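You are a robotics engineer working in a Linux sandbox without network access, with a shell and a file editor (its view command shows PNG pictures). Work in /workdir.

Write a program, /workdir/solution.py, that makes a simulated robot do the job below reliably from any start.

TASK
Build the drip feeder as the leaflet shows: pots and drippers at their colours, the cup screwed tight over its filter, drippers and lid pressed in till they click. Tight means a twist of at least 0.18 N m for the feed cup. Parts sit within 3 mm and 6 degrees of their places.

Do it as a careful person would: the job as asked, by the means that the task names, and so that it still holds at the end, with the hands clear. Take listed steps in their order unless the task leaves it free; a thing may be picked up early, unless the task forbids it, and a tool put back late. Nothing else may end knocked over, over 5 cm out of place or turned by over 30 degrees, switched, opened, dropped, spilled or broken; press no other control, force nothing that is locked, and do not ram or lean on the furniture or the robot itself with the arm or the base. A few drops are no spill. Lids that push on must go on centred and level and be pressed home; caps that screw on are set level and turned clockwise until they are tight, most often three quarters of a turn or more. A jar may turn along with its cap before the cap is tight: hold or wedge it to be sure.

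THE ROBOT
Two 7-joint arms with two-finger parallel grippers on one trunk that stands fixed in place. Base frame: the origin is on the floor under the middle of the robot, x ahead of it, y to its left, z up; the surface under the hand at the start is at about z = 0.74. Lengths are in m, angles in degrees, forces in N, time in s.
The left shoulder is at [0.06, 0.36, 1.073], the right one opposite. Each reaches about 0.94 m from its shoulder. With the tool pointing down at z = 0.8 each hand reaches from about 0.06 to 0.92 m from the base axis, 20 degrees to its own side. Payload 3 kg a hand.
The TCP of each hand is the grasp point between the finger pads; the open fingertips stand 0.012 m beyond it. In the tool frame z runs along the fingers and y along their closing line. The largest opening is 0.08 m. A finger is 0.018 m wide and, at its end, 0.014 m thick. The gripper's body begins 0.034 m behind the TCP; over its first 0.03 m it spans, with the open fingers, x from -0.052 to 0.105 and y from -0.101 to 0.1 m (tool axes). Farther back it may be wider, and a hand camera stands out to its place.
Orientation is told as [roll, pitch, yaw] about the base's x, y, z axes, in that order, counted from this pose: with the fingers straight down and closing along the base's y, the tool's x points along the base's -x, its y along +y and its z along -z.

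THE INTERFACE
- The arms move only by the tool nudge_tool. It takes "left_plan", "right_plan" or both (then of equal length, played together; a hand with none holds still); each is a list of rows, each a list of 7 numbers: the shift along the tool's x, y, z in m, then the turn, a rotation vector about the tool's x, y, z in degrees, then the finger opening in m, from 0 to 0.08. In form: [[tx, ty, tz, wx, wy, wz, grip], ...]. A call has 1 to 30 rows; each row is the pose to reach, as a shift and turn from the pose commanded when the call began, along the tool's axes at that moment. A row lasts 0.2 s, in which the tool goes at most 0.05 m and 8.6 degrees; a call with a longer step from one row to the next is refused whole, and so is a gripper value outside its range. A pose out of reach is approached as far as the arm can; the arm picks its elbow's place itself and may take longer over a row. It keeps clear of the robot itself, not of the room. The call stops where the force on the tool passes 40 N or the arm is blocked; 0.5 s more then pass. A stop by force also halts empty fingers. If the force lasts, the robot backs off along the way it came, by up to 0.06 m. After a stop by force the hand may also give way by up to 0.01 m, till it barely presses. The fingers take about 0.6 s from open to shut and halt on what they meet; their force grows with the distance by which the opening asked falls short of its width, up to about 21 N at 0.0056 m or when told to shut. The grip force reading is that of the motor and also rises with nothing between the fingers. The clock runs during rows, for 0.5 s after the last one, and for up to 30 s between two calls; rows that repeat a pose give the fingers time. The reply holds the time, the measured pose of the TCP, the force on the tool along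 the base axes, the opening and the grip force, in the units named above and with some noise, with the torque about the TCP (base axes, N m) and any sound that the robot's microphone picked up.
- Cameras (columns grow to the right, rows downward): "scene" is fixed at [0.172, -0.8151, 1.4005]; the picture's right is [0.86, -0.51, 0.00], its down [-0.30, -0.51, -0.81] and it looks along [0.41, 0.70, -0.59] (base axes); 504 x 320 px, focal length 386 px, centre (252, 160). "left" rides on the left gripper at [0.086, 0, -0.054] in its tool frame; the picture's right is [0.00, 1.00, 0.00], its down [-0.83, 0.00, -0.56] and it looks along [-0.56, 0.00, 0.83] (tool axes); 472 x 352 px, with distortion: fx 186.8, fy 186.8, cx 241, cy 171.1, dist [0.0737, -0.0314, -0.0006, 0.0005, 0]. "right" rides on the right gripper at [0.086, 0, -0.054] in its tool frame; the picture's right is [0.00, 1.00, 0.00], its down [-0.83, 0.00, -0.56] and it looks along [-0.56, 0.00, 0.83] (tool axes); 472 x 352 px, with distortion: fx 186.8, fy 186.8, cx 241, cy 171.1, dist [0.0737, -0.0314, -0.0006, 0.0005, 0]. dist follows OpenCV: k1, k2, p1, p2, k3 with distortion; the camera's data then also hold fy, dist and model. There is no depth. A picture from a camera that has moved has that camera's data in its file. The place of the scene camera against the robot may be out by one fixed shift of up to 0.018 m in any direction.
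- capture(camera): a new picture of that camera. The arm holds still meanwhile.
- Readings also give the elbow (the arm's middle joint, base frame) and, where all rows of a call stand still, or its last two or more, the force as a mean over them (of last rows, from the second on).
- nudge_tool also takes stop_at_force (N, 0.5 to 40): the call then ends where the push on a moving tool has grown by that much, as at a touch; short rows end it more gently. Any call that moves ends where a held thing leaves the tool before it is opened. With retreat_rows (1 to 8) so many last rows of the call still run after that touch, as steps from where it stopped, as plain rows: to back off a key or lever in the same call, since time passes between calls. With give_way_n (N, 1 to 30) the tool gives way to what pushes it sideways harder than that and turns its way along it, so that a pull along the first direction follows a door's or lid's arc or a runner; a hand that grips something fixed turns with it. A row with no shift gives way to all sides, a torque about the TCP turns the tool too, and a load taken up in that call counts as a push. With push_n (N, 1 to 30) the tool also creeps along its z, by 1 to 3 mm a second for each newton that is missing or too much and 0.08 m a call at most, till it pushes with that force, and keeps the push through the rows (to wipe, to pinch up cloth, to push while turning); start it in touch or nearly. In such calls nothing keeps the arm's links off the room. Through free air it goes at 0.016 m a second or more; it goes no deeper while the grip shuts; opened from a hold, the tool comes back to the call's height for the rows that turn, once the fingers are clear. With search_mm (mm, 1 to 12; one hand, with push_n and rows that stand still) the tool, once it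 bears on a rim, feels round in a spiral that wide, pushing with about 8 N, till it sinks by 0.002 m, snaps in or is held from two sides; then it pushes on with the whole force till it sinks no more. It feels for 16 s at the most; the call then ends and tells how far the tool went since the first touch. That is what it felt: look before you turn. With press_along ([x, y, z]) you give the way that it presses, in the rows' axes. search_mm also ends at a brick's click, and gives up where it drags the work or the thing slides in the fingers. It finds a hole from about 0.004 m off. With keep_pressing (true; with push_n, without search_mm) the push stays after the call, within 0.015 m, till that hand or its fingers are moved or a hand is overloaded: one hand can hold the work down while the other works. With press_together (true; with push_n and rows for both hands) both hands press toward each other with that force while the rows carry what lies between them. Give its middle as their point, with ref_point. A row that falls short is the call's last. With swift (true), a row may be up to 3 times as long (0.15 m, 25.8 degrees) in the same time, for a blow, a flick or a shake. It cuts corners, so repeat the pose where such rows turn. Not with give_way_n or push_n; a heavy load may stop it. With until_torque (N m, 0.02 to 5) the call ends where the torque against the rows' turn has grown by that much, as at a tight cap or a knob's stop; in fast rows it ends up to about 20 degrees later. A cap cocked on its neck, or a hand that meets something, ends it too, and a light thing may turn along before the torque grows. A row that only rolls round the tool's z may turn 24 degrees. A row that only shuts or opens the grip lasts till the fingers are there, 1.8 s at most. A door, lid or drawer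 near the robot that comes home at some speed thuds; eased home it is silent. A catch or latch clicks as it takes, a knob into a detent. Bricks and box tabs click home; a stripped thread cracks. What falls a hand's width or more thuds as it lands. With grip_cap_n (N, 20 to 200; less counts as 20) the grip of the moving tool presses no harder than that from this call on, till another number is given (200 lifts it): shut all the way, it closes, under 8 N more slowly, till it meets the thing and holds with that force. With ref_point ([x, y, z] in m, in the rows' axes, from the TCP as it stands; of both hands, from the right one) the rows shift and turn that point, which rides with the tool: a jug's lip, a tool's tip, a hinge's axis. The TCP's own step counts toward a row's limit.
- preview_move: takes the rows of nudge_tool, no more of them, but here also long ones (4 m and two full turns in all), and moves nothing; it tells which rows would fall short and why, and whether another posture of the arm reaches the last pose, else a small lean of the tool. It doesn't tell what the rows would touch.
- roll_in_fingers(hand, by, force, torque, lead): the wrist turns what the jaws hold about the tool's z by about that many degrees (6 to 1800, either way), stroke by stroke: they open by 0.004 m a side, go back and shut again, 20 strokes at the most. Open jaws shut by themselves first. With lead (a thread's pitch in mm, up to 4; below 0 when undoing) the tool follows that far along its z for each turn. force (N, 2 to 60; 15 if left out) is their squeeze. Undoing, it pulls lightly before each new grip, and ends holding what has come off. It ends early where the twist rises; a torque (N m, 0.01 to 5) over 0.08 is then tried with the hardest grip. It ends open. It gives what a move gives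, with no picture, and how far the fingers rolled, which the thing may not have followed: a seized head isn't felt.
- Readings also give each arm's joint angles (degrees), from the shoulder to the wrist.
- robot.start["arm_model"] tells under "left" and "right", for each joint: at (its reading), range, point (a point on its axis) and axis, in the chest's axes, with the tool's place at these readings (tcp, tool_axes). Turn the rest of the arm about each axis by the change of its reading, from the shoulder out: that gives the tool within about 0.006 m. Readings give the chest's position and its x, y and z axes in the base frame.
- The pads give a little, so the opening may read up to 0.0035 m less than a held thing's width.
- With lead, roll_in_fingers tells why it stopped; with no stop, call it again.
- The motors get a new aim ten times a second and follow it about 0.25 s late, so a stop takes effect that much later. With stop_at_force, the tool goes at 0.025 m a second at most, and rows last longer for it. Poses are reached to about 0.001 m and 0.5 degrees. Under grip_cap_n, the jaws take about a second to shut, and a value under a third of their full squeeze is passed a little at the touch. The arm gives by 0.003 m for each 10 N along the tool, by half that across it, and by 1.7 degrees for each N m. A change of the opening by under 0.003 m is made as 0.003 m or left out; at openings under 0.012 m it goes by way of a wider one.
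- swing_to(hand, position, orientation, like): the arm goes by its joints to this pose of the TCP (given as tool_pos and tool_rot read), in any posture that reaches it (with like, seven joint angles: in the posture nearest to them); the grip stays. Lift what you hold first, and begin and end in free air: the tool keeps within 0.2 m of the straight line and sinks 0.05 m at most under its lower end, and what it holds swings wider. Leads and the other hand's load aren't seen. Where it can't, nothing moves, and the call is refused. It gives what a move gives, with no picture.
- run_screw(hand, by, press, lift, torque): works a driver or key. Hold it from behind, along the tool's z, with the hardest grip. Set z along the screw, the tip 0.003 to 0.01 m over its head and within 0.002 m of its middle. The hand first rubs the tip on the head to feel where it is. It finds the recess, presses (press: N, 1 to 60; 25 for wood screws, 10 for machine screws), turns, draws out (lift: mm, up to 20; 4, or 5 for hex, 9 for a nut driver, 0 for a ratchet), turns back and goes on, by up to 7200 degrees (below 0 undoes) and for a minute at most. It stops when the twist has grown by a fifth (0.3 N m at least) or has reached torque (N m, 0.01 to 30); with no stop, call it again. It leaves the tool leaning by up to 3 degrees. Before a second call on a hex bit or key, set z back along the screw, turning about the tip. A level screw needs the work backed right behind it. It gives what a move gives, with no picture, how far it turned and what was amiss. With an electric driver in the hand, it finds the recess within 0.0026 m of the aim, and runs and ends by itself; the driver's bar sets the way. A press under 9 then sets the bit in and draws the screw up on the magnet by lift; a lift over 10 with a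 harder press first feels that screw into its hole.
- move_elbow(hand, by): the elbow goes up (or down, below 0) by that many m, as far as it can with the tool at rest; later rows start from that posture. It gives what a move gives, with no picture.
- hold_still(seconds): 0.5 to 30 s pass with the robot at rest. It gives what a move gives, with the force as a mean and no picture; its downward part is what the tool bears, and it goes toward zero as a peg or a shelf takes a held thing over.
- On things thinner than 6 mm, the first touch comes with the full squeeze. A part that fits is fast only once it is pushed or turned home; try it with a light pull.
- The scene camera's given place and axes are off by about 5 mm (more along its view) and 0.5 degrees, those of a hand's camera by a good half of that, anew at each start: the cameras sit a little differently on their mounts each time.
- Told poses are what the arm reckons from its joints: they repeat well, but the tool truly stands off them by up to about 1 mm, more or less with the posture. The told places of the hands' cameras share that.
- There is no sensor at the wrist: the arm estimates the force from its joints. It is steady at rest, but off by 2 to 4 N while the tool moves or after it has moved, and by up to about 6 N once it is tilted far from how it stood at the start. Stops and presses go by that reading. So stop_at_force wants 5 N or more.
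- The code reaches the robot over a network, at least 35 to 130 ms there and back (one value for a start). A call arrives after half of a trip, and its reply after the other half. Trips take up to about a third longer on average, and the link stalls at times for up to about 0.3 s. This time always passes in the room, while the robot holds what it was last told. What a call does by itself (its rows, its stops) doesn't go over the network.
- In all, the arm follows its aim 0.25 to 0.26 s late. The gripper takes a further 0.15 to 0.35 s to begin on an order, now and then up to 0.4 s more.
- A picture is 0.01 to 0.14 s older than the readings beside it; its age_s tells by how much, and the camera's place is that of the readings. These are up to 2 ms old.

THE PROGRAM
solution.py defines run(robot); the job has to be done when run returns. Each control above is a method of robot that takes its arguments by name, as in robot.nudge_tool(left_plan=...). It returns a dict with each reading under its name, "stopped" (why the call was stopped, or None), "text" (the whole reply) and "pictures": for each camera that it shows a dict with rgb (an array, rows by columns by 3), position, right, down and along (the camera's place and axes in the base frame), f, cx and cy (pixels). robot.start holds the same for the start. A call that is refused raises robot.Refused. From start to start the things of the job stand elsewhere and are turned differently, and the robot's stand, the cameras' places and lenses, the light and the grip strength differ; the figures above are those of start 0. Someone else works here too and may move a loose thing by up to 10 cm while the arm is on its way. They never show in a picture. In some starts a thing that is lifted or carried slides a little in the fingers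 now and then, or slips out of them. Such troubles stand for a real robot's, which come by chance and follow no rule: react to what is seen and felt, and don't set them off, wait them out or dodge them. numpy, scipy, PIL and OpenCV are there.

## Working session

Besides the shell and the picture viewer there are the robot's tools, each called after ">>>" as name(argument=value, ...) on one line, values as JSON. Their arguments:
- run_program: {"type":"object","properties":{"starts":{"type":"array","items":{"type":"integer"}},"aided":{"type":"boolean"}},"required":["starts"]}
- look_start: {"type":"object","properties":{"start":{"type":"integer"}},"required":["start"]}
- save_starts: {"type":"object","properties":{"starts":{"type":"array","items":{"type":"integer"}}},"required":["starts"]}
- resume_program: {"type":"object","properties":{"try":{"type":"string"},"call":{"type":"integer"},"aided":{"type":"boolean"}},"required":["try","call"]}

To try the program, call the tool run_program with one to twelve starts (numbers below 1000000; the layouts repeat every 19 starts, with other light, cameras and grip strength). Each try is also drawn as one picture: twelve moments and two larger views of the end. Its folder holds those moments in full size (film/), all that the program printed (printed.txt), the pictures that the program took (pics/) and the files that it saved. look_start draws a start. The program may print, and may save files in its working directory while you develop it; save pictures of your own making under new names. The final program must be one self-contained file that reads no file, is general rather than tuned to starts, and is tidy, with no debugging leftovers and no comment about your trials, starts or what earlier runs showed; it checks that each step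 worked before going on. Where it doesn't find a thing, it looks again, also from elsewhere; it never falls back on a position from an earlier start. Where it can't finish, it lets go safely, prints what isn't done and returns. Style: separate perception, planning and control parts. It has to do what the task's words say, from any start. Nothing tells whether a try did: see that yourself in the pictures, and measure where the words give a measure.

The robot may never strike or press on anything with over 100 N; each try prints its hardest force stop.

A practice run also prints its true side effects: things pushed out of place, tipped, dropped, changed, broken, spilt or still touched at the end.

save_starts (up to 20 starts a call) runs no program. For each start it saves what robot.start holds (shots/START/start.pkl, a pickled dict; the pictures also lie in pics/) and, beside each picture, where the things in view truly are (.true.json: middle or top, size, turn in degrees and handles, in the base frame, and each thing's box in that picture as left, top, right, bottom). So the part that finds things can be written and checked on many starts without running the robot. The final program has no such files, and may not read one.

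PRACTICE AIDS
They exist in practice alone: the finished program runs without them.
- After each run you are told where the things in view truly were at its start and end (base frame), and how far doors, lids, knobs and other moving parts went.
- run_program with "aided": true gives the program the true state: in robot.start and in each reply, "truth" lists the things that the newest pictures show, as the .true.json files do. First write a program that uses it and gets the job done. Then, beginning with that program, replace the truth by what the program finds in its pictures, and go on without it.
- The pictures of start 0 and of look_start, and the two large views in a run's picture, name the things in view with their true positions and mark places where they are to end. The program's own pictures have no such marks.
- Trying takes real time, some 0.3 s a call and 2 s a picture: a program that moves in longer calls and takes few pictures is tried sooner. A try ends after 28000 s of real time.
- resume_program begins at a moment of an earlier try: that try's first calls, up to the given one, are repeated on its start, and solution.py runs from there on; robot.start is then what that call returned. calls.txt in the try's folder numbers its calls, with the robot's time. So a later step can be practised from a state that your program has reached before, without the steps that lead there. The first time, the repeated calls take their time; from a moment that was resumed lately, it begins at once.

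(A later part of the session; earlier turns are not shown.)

```bash
cd /workdir; cat dev/parts/p0_head.py dev/parts/p1_geometry.py dev/parts/p2_models.py; cat dev/mk.sh
```

```text
"""Builds the drip feeder with two arms and their hand cameras.

Sections: geometry, models of the things, perception, planning, control, and the job itself.
Lengths are in metres and angles in degrees unless a name says otherwise; poses are 4 x 4 matrices.
"""
import itertools
from contextlib import suppress
from dataclasses import dataclass, replace
from functools import lru_cache

import cv2
import numpy as np
from scipy.spatial.transform import Rotation

HANDS = ("left", "right")
UP = np.array([0.0, 0.0, 1.0])


class Trouble(Exception):
    """A step did not work out; the message tells what was seen or felt."""


class NoWay(Trouble):
    """An arm cannot go to a pose from where it is."""


class Slipped(Trouble):
    """The held thing has left the fingers."""


# ======================================================================================
# Geometry
# ======================================================================================

def shift(x=0.0, y=0.0, z=0.0):
    pose = np.eye(4)
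    pose[:3, 3] = x, y, z
    return pose


def turn(x=0.0, y=0.0, z=0.0):
    """The pose of a turn, given as a rotation vector."""
    pose = np.eye(4)
    pose[:3, :3] = Rotation.from_rotvec([x, y, z], degrees=True).as_matrix()
    return pose


def inverse(pose):
    return np.linalg.inv(pose)


def carry(pose, points):
    """Points moved by a pose, or by each of a stack of poses."""
    points = np.asarray(points, float)
    if pose.ndim == 2:
        return points @ pose[:3, :3].T + pose[:3, 3]
    return points @ pose[:, :3, :3].transpose(0, 2, 1) + pose[:, None, :3, 3]


def raised(pose, height):
    return shift(z=height) @ pose


def unit(vectors):
    return vectors / np.maximum(np.linalg.norm(vectors, axis=-1, keepdims=True), 1e-12)


def angle_between(a, b):
    return float(np.degrees(np.arccos(np.clip(unit(a) @ unit(b), -1.0, 1.0))))


def rotation_vector(pose):
    return Rotation.from_matrix(pose[:3, :3]).as_rotvec(degrees=True)


def heading(pose):
    return float(np.degrees(np.arctan2(pose[1, 0], pose[0, 0])))


def spaced(first, last, step):
    return np.linspace(first, last, max(2, int(np.ceil(abs(last - first) / step)) + 1))


def eased(count):
    """So many shares of a way, which set out and arrive gently."""
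    return (1 - np.cos(np.pi * np.arange(1, count + 1) / count)) / 2


def excess_distance(excess):
    """Signed distance from how far a point exceeds each bound of a solid."""
    return np.linalg.norm(np.maximum(excess, 0.0), axis=-1) + np.minimum(excess.max(axis=-1), 0.0)


class Cone:
    """A cut cone along the z axis of its frame."""

    def __init__(self, bottom, top, radii, paint, frame=None):
        self.frame = (np.eye(4) if frame is None else frame) @ shift(z=bottom)
        self.length, self.paint = top - bottom, paint
        self.radii = np.broadcast_to(radii, 2).astype(float)
        self.slope = (self.radii[1] - self.radii[0]) / self.length

    def radius(self, z):
        return self.radii[0] + self.slope * np.clip(z, 0.0, self.length)

    def distance(self, points):
        z, half = points[..., 2], self.length / 2
        radial = np.hypot(points[..., 0], points[..., 1]) - self.radius(z)
        return excess_distance(np.stack([radial, np.abs(z - half) - half], axis=-1))

    def entry(self, eye, rays):
        """How far along each ray the solid is met."""
        rise = np.where(np.abs(rays[:, 2]) < 1e-9, 1e-9, rays[:, 2])
        ends = np.array([[-eye[2]], [self.length - eye[2]]]) / rise
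        near, far = ends.min(axis=0), ends.max(axis=0)
        reach = self.radii[0] + self.slope * eye[2]
        a = rays[:, 0] ** 2 + rays[:, 1] ** 2 - (self.slope * rise) ** 2
        b = rays[:, :2] @ eye[:2] - self.slope * rise * reach
        c = eye[:2] @ eye[:2] - reach ** 2
        with np.errstate(invalid="ignore", divide="ignore"):
            side = (-b - np.sqrt(b * b - a * c)) / a
        depth = np.where((side >= near) & (side <= far), side, np.inf)
        depth = np.where((a * near + 2 * b) * near + c <= 0, near, depth)
        return np.where(depth > 0, depth, np.inf)

    def ring(self, z, step):
        count = max(12, int(2 * np.pi * self.radius(z) / step))
        angles = np.arange(count) * 2 * np.pi / count
        cos, sin = np.cos(angles), np.sin(angles)
        return np.c_[self.radius(z) * cos, self.radius(z) * sin, np.full(count, z)], np.c_[-sin, cos, 0 * cos]

    def skin(self, step):
        return np.vstack([self.ring(z, step)[0] for z in spaced(0.0, self.length, step)])

    def outline(self, eye, step):
        """Points, with their tangents, of all lines that may bound the solid as seen from the eye."""
        lines = [self.ring(z, step) for z in ((0.0, self.length) if self.length > 0.001 else (self.length,))]
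        ratio = (self.radii[0] + self.slope * eye[2]) / max(np.hypot(eye[0], eye[1]), 1e-9)
        count = int(self.length / step + 0.5)
        if abs(ratio) < 1 and count:
            z = (np.arange(count) + 0.5) * self.length / count
            for angle in np.arctan2(eye[1], eye[0]) + np.arccos(ratio) * np.array([-1, 1]):
                out = np.array([np.cos(angle), np.sin(angle), 0.0])
                lines.append((np.outer(self.radius(z), out) + np.outer(z, UP),
                              np.tile(unit(UP + self.slope * out), (count, 1))))
        return np.vstack([p for p, _ in lines]), np.vstack([t for _, t in lines])


class Box:
    """A box between two bounds on each axis of its frame."""

    def __init__(self, x, y, z, paint, frame=None):
        bounds = np.sort([x, y, z], axis=1)
        self.frame = (np.eye(4) if frame is None else frame) @ shift(*bounds.mean(axis=1))
        self.half, self.paint = np.diff(bounds, axis=1)[:, 0] / 2, paint

    def distance(self, points):
        return excess_distance(np.abs(points) - self.half)

    def entry(self, eye, rays):
        rays = np.where(np.abs(rays) < 1e-9, 1e-9, rays)
        one, other = (-self.half - eye) / rays, (self.half - eye) / rays
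        near, far = np.minimum(one, other).max(axis=1), np.maximum(one, other).min(axis=1)
        return np.where((near <= far) & (near > 0), near, np.inf)

    def skin(self, step):
        grid = np.array(list(itertools.product(*(spaced(-h, h, step) for h in self.half))))
        return grid[(np.abs(grid) > self.half - 1e-9).any(axis=1)]

    def outline(self, eye, step):
        points, tangents = [], []
        for axis, one, other in itertools.product(range(3), (-1, 1), (-1, 1)):
            count, tangent = int(2 * self.half[axis] / step), np.eye(3)[axis]
            corner = np.roll([0, one, other], axis) * self.half
            points.append(corner + np.outer((np.arange(count) - (count - 1) / 2) * step, tangent))
            tangents.append(np.tile(tangent, (count, 1)))
        return np.vstack(points), np.vstack(tangents)


class Slab(Box):
    """A box of which only the top edges show clearly, for the lower ones merge with its shadow."""

    def outline(self, eye, step):
        points, tangents = super().outline(eye, step)
        top = points[:, 2] > self.half[2] - 1e-9
        return points[top], tangents[top]


class Shape:
    """A rigid set of solids. Marks are only seen; solids also take up room."""

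    def __init__(self, solids, marks=()):
        self.solids, self.seen = list(solids), [*solids, *marks]
        self.backs = [inverse(solid.frame) for solid in self.seen]
        self.skin = np.vstack([carry(solid.frame, solid.skin(0.008)) for solid in self.solids])
        self.low, self.high = self.skin.min(axis=0), self.skin.max(axis=0)
        self.corners = np.array(list(itertools.product(*zip(self.low, self.high))))
        self.middle = (self.low + self.high) / 2
        self.reach = float(np.linalg.norm(self.skin - self.middle, axis=1).max())

    def distance(self, points):
        return np.min([solid.distance(carry(back, points)) for solid, back in zip(self.solids, self.backs)], axis=0)

    def cast(self, pose, eye, rays):
        """Depth and number of the first solid along each unit ray; inf and -1 for a miss."""
        depth, first = np.full(len(rays), np.inf), np.full(len(rays), -1)
        eye, rays = carry(inverse(pose), eye), rays @ pose[:3, :3]
        near = np.flatnonzero(np.linalg.norm(np.cross(rays, self.middle - eye), axis=1) < self.reach + 0.002)
        if len(near):
            depths = np.array([solid.entry(carry(back, eye), rays[near] @ back[:3, :3].T)
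                               for solid, back in zip(self.seen, self.backs)])
            depth[near] = depths.min(axis=0)
            first[near] = np.where(np.isfinite(depth[near]), depths.argmin(axis=0), -1)
        return depth, first


# ======================================================================================
# Models of the things and of the hand
# ======================================================================================
# A paint names the colour that a solid shows; None stands for a part whose look is unclear.

COLOURS = ("red", "green", "yellow")
TABLE_Z, BOARD_THICKNESS, STAND_THICKNESS = 0.74, 0.009, 0.024
SLOTS = (0.085, 0.0, -0.085)        # sockets, labels and dripper ports, along the stand and the rail
POSTS = (0.14, -0.14)
SOCKET_X, LABEL_X, PORT_X, BOARD_X = -0.016, -0.049, 0.06, 0.062
SOCKET_DEPTH, RAIL_HEIGHT, PIPE_Z = 0.016, 0.080, 0.019
DRIPPER_SEAT, FILTER_SEAT, CUP_SEAT, LID_SEAT = -0.007, 0.014, 0.022, 0.082
THREAD_START = 0.006                # how far above its seat the cup rests before it is screwed down
THREAD_PITCH_MM = 3.0
FINGERTIP = 0.012                   # how far the fingers reach beyond the TCP


def disc(z, radius, paint, frame=None):
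    return Cone(z, z + 0.0002, radius, paint, frame)


def mouth(z, outer, inner):
    """The flat rim of a tube and the opening within it."""
    return [disc(z, outer, "bright"), disc(z + 0.0001, inner, "hollow")]


def pot_shape(colour):
    return Shape([Cone(0.0, 0.014, (0.0193, 0.0195), colour), Cone(0.014, 0.042, (0.0195, 0.0252), colour),
                  Cone(0.042, 0.0507, 0.0268, colour), Cone(0.0507, 0.076, (0.006, 0.015), None)],
                 [disc(0.0507, 0.024, None), Cone(0.062, 0.078, (0.018, 0.022), None)])


def dripper_shape(colour):
    return Shape([Cone(0.0, 0.0075, (0.0007, 0.0049), "black"), Cone(0.0075, 0.0343, 0.0049, "black"),
                  Cone(0.0343, 0.0475, 0.0105, colour)])


def filter_shape():
    return Shape([Cone(0.0, 0.019, 0.0114, "grey"), Cone(0.019, 0.029, 0.017, "grey")], mouth(0.029, 0.017, 0.0086))


def cup_shape():
    return Shape([Cone(0.0, 0.028, 0.0219, "grey"), Cone(0.028, 0.036, (0.0219, 0.0291), "grey"),
                  Cone(0.036, 0.0895, 0.0291, "grey")], mouth(0.0895, 0.0291, 0.0258))


def lid_shape():
    return Shape([Cone(0.0, 0.0095, (0.0232, 0.0245), "orange"), Cone(0.0095, 0.0115, 0.0287, "orange"),
                  Cone(0.0115, 0.028, 0.009, "orange")])


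def rail_shape():
    """The origin lies under the middle port; y runs along the pipe and x toward the cup's port."""
    solids = [Cone(-0.14, 0.14, 0.0074, "blue", shift(z=PIPE_Z) @ turn(x=90)),
              Cone(0.0, PORT_X, 0.0074, "blue", shift(z=PIPE_Z) @ turn(y=90)),
              Cone(0.0085, 0.034, 0.017, "blue", shift(x=PORT_X))]
    solids += [Cone(0.0, 0.0265, 0.0105, "blue", shift(y=y)) for y in POSTS]
    solids += [Cone(0.0093, 0.0266, 0.0111, "blue", shift(y=y)) for y in SLOTS]
    marks = [Cone(0.0195, 0.0245, 0.0114, None, shift(y=y)) for y in SLOTS]
    marks += [disc(0.0266, 0.0048, "hollow", shift(y=y)) for y in SLOTS] + [disc(0.034, 0.012, "hollow", shift(x=PORT_X))]
    return Shape(solids, marks)


def stand_shape(labels):
    """The origin lies on the top face, midway between the end posts; x points away from the labels."""
    solids = [Slab((-0.060, 0.077), (-0.16, 0.16), (-STAND_THICKNESS, 0.0), "mahogany"),
              Cone(0.0, RAIL_HEIGHT, 0.007, None, shift(x=PORT_X))]
    for y in POSTS:
        solids += [Cone(0.0, RAIL_HEIGHT, 0.007, None, shift(y=y)),
                   Cone(RAIL_HEIGHT, RAIL_HEIGHT + 0.012, 0.0045, None, shift(y=y))]
    marks = [Slab((-0.0077, 0.0077), (-0.0251, 0.0251), (0.0, 0.0002), paint, shift(LABEL_X, y))
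             for y, paint in zip(SLOTS, labels)]
    marks += [disc(0.0, 0.0205, "hollow", shift(SOCKET_X, y)) for y in SLOTS]
    return Shape(solids, marks)


def board_shape():
    """The origin lies in the middle of the top face; the studs are the drippers' holders."""
    holders = [Cone(0.0, 0.024, 0.013, "brown", shift(x, y)) for x, y in ((-0.02, 0.22), (-0.02, -0.22), (-0.1, -0.3))]
    return Shape([Slab((-0.15, 0.15), (-0.36, 0.36), (-BOARD_THICKNESS, 0.0), "tan"), *holders])


def leaflet_shape():
    """With a margin all round; the origin lies in the middle of the lower front edge."""
    return Shape([Box((-0.006, 0.04), (-0.22, 0.22), (0.0, 0.29), "print", turn(y=20))])


@lru_cache(maxsize=None)
def finger_shape(opening):
    solids, marks = [], []
    for frame in (shift(y=opening / 2), turn(z=180) @ shift(y=opening / 2)):
        solids += [Box((-0.0095, 0.0095), (0.001, 0.009), (-0.0056, 0.0084), "black", frame),
                   Box((-0.0095, 0.0095), (0.009, 0.014), (-0.0056, 0.0084), "metal", frame),
                   Box((-0.009, 0.009), (-0.003, 0.003), (-0.026, 0.0), "metal", frame @ shift(0, 0.0115, -0.005) @ turn(x=28)),
                   Box((-0.0105, 0.0105), (0.012, 0.027), (-0.036, -0.025), None, frame)]
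        marks += [Box((-0.009, 0.009), (-0.001, 0.001), (-0.005, 0.008), None, frame)]
    return Shape(solids, marks)


def balls(x, y, z, radius):
    """Balls, as rows of x, y, z and radius, that fill a box."""
    axes = [spaced(low + radius, high - radius, 1.1 * radius) if high - low > 2.2 * radius else [(low + high) / 2]
            for low, high in (x, y, z)]
    return np.array([(*centre, radius) for centre in itertools.product(*axes)])


def finger_balls(opening):
    """Points on the outside of the fingers, in the tool frame, as balls of no size."""
    section = [(0.0, 0.012), (0.007, 0.012), (0.014, 0.012), (0.014, 0.008), (0.0, 0.004), (0.014, 0.004), (0.014, 0.0),
               (0.0, -0.005), (0.014, -0.005), (0.019, -0.013), (0.024, -0.021), (0.027, -0.028)]
    return np.array([(x, side * (opening / 2 + y), z, 0.0)
                     for y, z in section for x in (-0.009, 0.0, 0.009) for side in (-1, 1)])


PALM_BALLS = np.vstack([
    balls((-0.024, 0.024), (-0.104, 0.104), (-0.058, -0.033), 0.012),
    balls((-0.034, 0.034), (-0.106, 0.106), (-0.115, -0.045), 0.034),
    balls((-0.056, -0.025), (-0.019, 0.019), (-0.085, -0.041), 0.010),
    balls((0.070, 0.112), (-0.020, 0.020), (-0.090, -0.043), 0.013),
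    balls((0.030, 0.090), (-0.015, 0.015), (-0.105, -0.075), 0.015),
    balls((-0.050, 0.050), (-0.050, 0.050), (-0.290, -0.090), 0.050),
    balls((0.015, 0.085), (-0.070, 0.070), (-0.170, -0.110), 0.030)])


@dataclass(eq=False)
class Thing:
    name: str
    shape: Shape
    paint: str = None           # the paint that it is sought by
    pose: np.ndarray = None     # None while its place is not known
    rests: tuple = (0,)         # tilts at which it lies still on a level surface
    round: bool = False         # whether a turn about its own z leaves it the same

    @property
    def middle(self):
        return carry(self.pose, self.shape.middle)

    @property
    def axis(self):
        return self.pose[:3, 2]

    @property
    def heights(self):
        z = carry(self.pose, self.shape.skin)[:, 2]
        return z.min(), z.max()

    def at(self, pose):
        return replace(self, pose=pose)


@dataclass
class Site:
    """A place on a part that the pads can close on, along y of its frame; the tool may lean about that line."""
    frame: np.ndarray
    width: float
    cost: float = 0.0
    steepest: float = 180.0     # the largest lean with which the part can be fitted
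    leans: range = range(-170, 181, 10)


@dataclass(eq=False)
class Part(Thing):
    sites: tuple = ()
    base: Thing = None          # what it is fitted to
    seat: np.ndarray = None     # its pose there, in the frame of the base
    depth: float = 0.0          # how far it goes into or over the base
    drop: float = 0.0           # how far above its seat it may be let go
    stands: bool = True         # whether it stays upright on the table
    fitted: bool = False
    failures: tuple = ()        # tool poses at which it could not be taken or fitted
    lost_at: np.ndarray = None  # where it was last
    decoys: tuple = ()          # places where something else may have been taken for it

    @property
    def home(self):
        return self.base.pose @ self.seat

    def lose(self, point):
        self.pose, self.lost_at = None, point


def pot_part(colour, stand, slot):
    sites = Site(shift(z=0.0455), 0.0536), Site(shift(z=0.029), 0.047, 3.0)
    return Part(colour + " pot", pot_shape(colour), colour, None, (0, 80, 180), True, sites,
                stand, shift(SOCKET_X, slot, -SOCKET_DEPTH), SOCKET_DEPTH, 0.004)


def rail_part(stand):
    sites = [Site(shift(0.027, 0.0, PIPE_Z) @ turn(z=yaw), 0.0155) for yaw in (0, 180)]
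    sites += [Site(shift(PORT_X, 0.0, 0.025) @ turn(z=yaw), 0.034, 1.5) for yaw in range(0, 360, 45)]
    sites += [Site(shift(0.0, y, PIPE_Z) @ turn(y=roll) @ turn(z=yaw), 0.0155, 30 * abs(y))
              for y in (0.035, -0.035, 0.055, -0.055) for roll in range(-30, 31, 15) for yaw in (90, -90)]
    return Part("rail", rail_shape(), "blue", None, (0, 180), False, tuple(sites),
                stand, shift(z=RAIL_HEIGHT) @ turn(y=-1.0), 0.012, 0.0)


def dripper_part(colour, rail, slot):
    sites = (Site(shift(z=0.041), 0.0212), Site(shift(z=0.047), 0.0212, 1.0), Site(shift(z=0.023), 0.0098, 2.0, -1),
             Site(shift(0.012, 0.0, 0.041) @ turn(x=90), 0.0132, 4.0, -1, range(90, 91)))
    return Part(colour + " dripper", dripper_shape(colour), colour, None, (0, 77, 180), True, sites,
                rail, shift(0.0, slot, DRIPPER_SEAT), 0.034, 0.012, False)


def filter_part(rail):
    sites = Site(shift(z=0.0255), 0.034), Site(shift(z=0.01), 0.0235, 2.0, -1)
    return Part("filter", filter_shape(), "grey", None, (0, 75, 180), True, sites,
                rail, shift(PORT_X, 0.0, FILTER_SEAT), 0.020, 0.008)


def cup_part(rail):
    sites = Site(shift(z=0.075), 0.058, 0.0, 1), Site(shift(z=0.06), 0.058, 0.0, -1)
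    return Part("cup", cup_shape(), "grey", None, (0, 90, 180), True, sites,
                rail, shift(PORT_X, 0.0, CUP_SEAT), 0.021, 0.0)


def lid_part(cup):
    sites = Site(shift(z=0.021), 0.018, 0.0, 31), Site(shift(z=0.0105), 0.0574, 5.0, -1)
    return Part("lid", lid_shape(), "orange", None, (0, 141, 180), True, sites, cup, shift(z=LID_SEAT), 0.008, 0.0)


#!/bin/bash
cd /workdir; cat dev/parts/p*.py > solution.py; [ "$1" = final ] || cat dev/dbg.py >> solution.py; python3 -m py_compile solution.py
```

```bash
cd /workdir; cat dev/parts/p3_view.py dev/parts/p4_fit.py
```

```text
# ======================================================================================
# Perception
# ======================================================================================

BOARD_RGB = np.float32([135, 103, 63])      # pictures are balanced so that the board shows this colour


def ramp(values, zero, one):
    return np.clip((values - zero) / (one - zero), 0.0, 1.0)


# How much a pixel looks like each paint, from its hue (-40 to 320), saturation (to 1) and value (to 255).
PAINTS = {
    "red": lambda h, s, v: ramp(h, 16.5, 12) * ramp(h, -30, -15) * ramp(s, 0.4, 0.55),
    "green": lambda h, s, v: ramp(h - 0.45 * np.minimum(v, 90), 44, 60) * ramp(h, 185, 165) * ramp(s, 0.2, 0.35),
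    "yellow": lambda h, s, v: ramp(h + 50 * s, 67, 75) * ramp(h, 28.5, 31.5) * ramp(h, 54, 49) * ramp(s, 0.45, 0.6),
    "orange": lambda h, s, v: ramp(h, 9, 13) * ramp(h, 30, 26) * np.maximum(
        ramp(s, 0.73, 0.81) * ramp(v, 55, 95), ramp(s * v, 85, 110) * ramp(h, 27, 24)),
    "blue": lambda h, s, v: ramp(h, 150, 185) * ramp(h, 290, 250) * ramp(s, 0.05, 0.3),
    "grey": lambda h, s, v: ramp(s, 0.5, 0.22) * ramp(v, 25, 50),
    "print": lambda h, s, v: ramp(s, 0.45, 0.3) * ramp(v, 70, 110),
    "black": lambda h, s, v: ramp(v + 45 * s, 100, 60),
    "mahogany": lambda h, s, v: ramp(h, 27.5, 23.5) * ramp(h, 11, 15),
    "tan": lambda h, s, v: ramp(h, 29, 32) * ramp(h, 42, 37) * ramp(s, 0.38, 0.45) * ramp(s, 0.68, 0.6),
    "brown": lambda h, s, v: ramp(h, 32.5, 29.5) * ramp(h, 16, 21),
    "hollow": lambda h, s, v: 2 * np.log(255 / np.maximum(v, 10)),
    "bright": lambda h, s, v: 2 * np.log(np.maximum(v, 10)),
}
SHADES = ("hollow", "bright")     # these tell only by contrast with what borders on them


def camera_pose(picture):
    pose = shift(*picture["position"])
    axes = np.array([picture["right"], picture["down"], picture["along"]]).T
    pose[:3, :3] = Rotation.from_matrix(axes).as_matrix()
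    return pose


class Camera:
    """A hand camera: its told mount, and the error of that mount once it has been measured."""

    def __init__(self, picture, tool):
        self.mount, self.error = inverse(tool) @ camera_pose(picture), np.eye(4)
        self.focal = np.array([picture["f"], picture.get("fy", picture["f"])])
        self.centre = np.array([picture["cx"], picture["cy"]])
        self.size = np.array(picture["rgb"].shape[1::-1])
        lens = np.array([[self.focal[0], 0, self.centre[0]], [0, self.focal[1], self.centre[1]], [0, 0, 1]])
        self.warp = cv2.initUndistortRectifyMap(lens, np.array(picture.get("dist", np.zeros(5))), None, lens,
                                                tuple(self.size), cv2.CV_32FC2)[0]
        self.usable = ((self.warp > 6) & (self.warp < self.size - (7, 32))).all(axis=2)     # the palm fills the last rows
        self.balance = np.ones(3, np.float32)


class View:
    """One picture of a hand camera, freed of distortion."""

    def __init__(self, camera, picture, opening):
        self.camera, self.told = camera, camera_pose(picture)
        self.tool = self.told @ inverse(camera.mount)
        self.fingers = Thing("fingers", finger_shape(opening), pose=self.tool)
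        self.rgb = cv2.remap(picture["rgb"].astype(np.float32), camera.warp, None, cv2.INTER_CUBIC,
                             borderMode=cv2.BORDER_REPLICATE)
        self.maps = {}

    def paint(self, name):
        key = name, self.camera.balance.tobytes()
        if key not in self.maps:
            smooth = np.maximum(cv2.GaussianBlur(self.rgb, (0, 0), 0.7) * self.camera.balance, 1.0)
            hue, saturation, value = cv2.split(cv2.cvtColor(smooth, cv2.COLOR_RGB2HSV))
            self.maps[key] = PAINTS[name]((hue + 40) % 360 - 40, saturation, value).astype(np.float32)
        return self.maps[key]

    @property
    def pose(self):
        return self.told @ self.camera.error

    @property
    def eye(self):
        return self.pose[:3, 3]

    def project(self, points):
        local = carry(inverse(self.pose), points)
        return local[..., :2] / np.maximum(local[..., 2:], 1e-3) * self.camera.focal + self.camera.centre

    def rays(self, pixels):
        flat = (pixels - self.camera.centre) / self.camera.focal
        return unit(np.c_[flat, np.ones(len(flat))]) @ self.pose[:3, :3].T

    def frames(self, pixels):
        index = np.clip(pixels, 0, self.camera.size - 1).astype(int)
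        return self.camera.usable[index[..., 1], index[..., 0]]

    def unhindered(self):
        """A mask of the pixels that the hand does not hide."""
        width, height = self.camera.size
        pixels = np.dstack(np.meshgrid(np.arange(width), np.arange(height))).reshape(-1, 2)
        free = self.fingers.shape.cast(self.tool, self.eye, self.rays(pixels))[1].reshape(height, width) < 0
        return cv2.erode((free & self.camera.usable).astype(np.float32), np.ones((13, 13)))


def sample(image, pixels):
    """Values of an image at a two-dimensional array of pixel places; zero outside."""
    return cv2.remap(image, np.clip(pixels, -9, 9999).astype(np.float32), None, cv2.INTER_LINEAR)


class Edges:
    """The visible outline of a thing in one view, and where the picture shows it.

    An edge is trusted as far as the thing's paint ends at it; a strong one is trusted by `bare` even without that.
    """

    def __init__(self, thing, view, others, reach, bare=0.0):
        self.thing, self.view, self.bare = thing, view, bare
        self.step = max(0.0012, 3.5 * np.linalg.norm(thing.middle - view.eye) / view.camera.focal[0])
        points, normals, self.owners = self.predict(others, reach)
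        self.points, self.normals = carry(inverse(thing.pose), points), normals
        paints = np.array([solid.paint for solid in thing.shape.seen], object)[self.owners]
        self.offsets, self.trust = np.zeros(len(points)), np.zeros(len(points))
        pixels = view.project(points)
        for paint in set(paints):
            chosen = paints == paint
            self.offsets[chosen], self.trust[chosen] = self.measure(pixels[chosen], normals[chosen], paint, reach)
        self.found = pixels + self.offsets[:, None] * normals

    def predict(self, others, reach):
        """Points where a solid borders on another paint, with outward normals in the picture."""
        thing, view, solids = self.thing, self.view, self.thing.shape.seen
        lines = []
        for number, solid in enumerate(solids):
            if solid.paint in PAINTS:
                frame = thing.pose @ solid.frame
                points, tangents = solid.outline(carry(inverse(frame), view.eye), self.step)
                lines.append((carry(frame, points), tangents @ frame[:3, :3].T, np.full(len(points), number)))
        points, tangents, owners = map(np.concatenate, zip(*lines))
        pixels = view.project(points)
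        normals = unit(view.project(points + 1e-4 * tangents) - pixels)[:, ::-1] * (1, -1)
        keep = view.frames(pixels)
        points, pixels, normals, owners = points[keep], pixels[keep], normals[keep], owners[keep]

        paints = np.array([solid.paint for solid in solids] + ["nothing"], object)
        rays = view.rays(np.vstack([pixels + 0.8 * normals, pixels - 0.8 * normals]))
        depths, first = (found.reshape(2, -1) for found in thing.shape.cast(thing.pose, view.eye, rays))
        outer, index = (first[0] == owners).astype(int), np.arange(len(points))
        distances, beyond = np.linalg.norm(points - view.eye, axis=1), paints[first[outer, index]]
        keep = (first[1 - outer, index] == owners) & (beyond != paints[owners]) & np.not_equal(beyond, None)
        keep &= depths[outer, index] > distances - 0.003
        keep &= first[outer, index] < np.maximum(owners, len(thing.shape.solids))     # a mark owns its border
        normals = (normals * (1 - 2 * outer)[:, None])[keep]
        points, pixels, distances, owners = points[keep], pixels[keep], distances[keep], owners[keep]

        rays = view.rays(np.vstack([pixels + (reach + 1) * normals, pixels - (reach + 1) * normals]))
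        keep = np.ones(len(points), bool)
        for other in others if thing is view.fingers else (*others, view.fingers):
            keep &= other.shape.cast(other.pose, view.eye, rays)[0].reshape(2, -1).min(axis=0) > distances - 0.006
        return points[keep], normals[keep], owners[keep]

    def measure(self, pixels, normals, paint, reach):
        """Along each normal, the steepest change of colour at which the paint ends."""
        steps = np.arange(-2 * reach - 4, 2 * reach + 5) / 2
        lines = pixels[:, None] + steps[:, None] * normals[:, None]
        sideways = (normals[:, ::-1] * (1, -1))[:, None]
        colours = sum(sample(self.view.rgb, lines + k * sideways) for k in (-1.2, 0.0, 1.2)) / 3
        painted = sample(self.view.paint(paint), lines)
        ending = (painted[:, :-8] + painted[:, 1:-7] - painted[:, 7:-1] - painted[:, 8:]) / 2
        slope = np.linalg.norm(colours[:, 5:-1] + colours[:, 4:-2] - colours[:, 2:-4] - colours[:, 1:-5], axis=2) / 2
        before, here, after = slope[:, :-2], slope[:, 1:-1], slope[:, 2:]
        trust = np.maximum(ramp(ending, 0.08, 0.4) * ramp(here, 3, 10), self.bare * ramp(here, 5, 15))
        trust *= (here >= before) * (here > after)
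        best = np.argmax(trust * np.sqrt(here) * np.exp(-0.5 * (steps[4:-4] / reach) ** 2), axis=1)
        before, here, after, trust = (a[np.arange(len(best)), best] for a in (before, here, after, trust))
        between = np.clip((after - before) / np.maximum(2 * (2 * here - before - after), 1e-6), -0.5, 0.5)
        return steps[4:-4][best] + between / 2, trust

    def misses(self):
        return ((self.view.project(carry(self.thing.pose, self.points)) - self.found) * self.normals).sum(axis=1)

    def support(self):
        return self.trust / (1 + (self.misses() / 1.1) ** 4)


@dataclass
class Fit:
    pose: np.ndarray
    seen: float         # length of outline that the pictures bear out
    expected: float     # length of outline that they should show
    doubt: float = 0.0  # how unlikely such a pose is, as a share of the outline

    @property
    def share(self):
        return self.seen / max(self.expected, 1e-6)

    @property
    def merit(self):
        return self.seen - (0.4 + self.doubt) * self.expected


def adjust(apply, spreads, sights, reaches, bare=0.0):
    """Least squares over the edges of (thing, view, others) sights; apply(x) sets the unknowns, each 0 +- its spread."""
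    x, edges = np.zeros(len(spreads)), []

    def misses(values):
        apply(values * spreads)
        return np.concatenate([edge.misses() for edge in edges])

    for reach in reaches:
        apply(x * spreads)
        edges = [Edges(thing, view, others, reach, bare) for thing, view, others in sights]
        # The errors along one outline go together, so a long one counts for little more than a short one.
        weights = np.concatenate([edge.trust / (0.1 + edge.trust.sum() / 300) for edge in edges])
        miss = misses(x)
        jacobian = np.stack([(misses(x + 0.01 * axis) - miss) / 0.01 for axis in np.eye(len(x))], axis=1)
        for width in reach * np.array([0.8, 0.4, 0.25]):
            weighted = jacobian.T * weights / (1 + (miss / width) ** 2)
            x = x - np.linalg.solve(weighted @ jacobian + np.eye(len(x)), weighted @ miss + x)
            miss = misses(x)
    return edges


def moved_by(values):
    return shift(*values[:3]) @ turn(*values[3:6])


def fit_pose(thing, views, others, spreads, reaches=(6, 3, 2), frame=None, bare=0.0):
    """Fits a thing near its pose. The spreads are shifts and turns in a frame, by default the base axes at its middle."""
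    trial = thing.at(thing.pose)
    frame = shift(*thing.middle) if frame is None else frame
    local = inverse(frame) @ thing.pose

    def apply(values):
        trial.pose = frame @ moved_by(values) @ local

    edges = adjust(apply, np.array(spreads, float), [(trial, view, others) for view in views], reaches, bare)
    return Fit(trial.pose, sum(edge.support().sum() * edge.step for edge in edges),
               sum(len(edge.trust) * edge.step for edge in edges))


def calibrate(views, stand, others):
    """Measures the error of a camera's mount from its finger pads and from several views of the stand."""
    camera, trial = views[0].camera, stand.at(stand.pose)

    def apply(values):
        camera.error = moved_by(values)
        trial.pose = stand.pose @ moved_by(values[6:])

    spreads = np.array([0.004] * 3 + [0.4] * 3 + [0.01, 0.01, 0.0007, 0.1, 0.1, 2.0])
    sights = [(view.fingers, view, ()) for view in views] + [(trial, view, others) for view in views]
    edges = adjust(apply, spreads, sights, (14, 9, 5, 3, 2, 2))
    pads = np.concatenate([edge.support() for edge in edges[:len(views)]])
    return trial.pose, pads.mean(), edges
```

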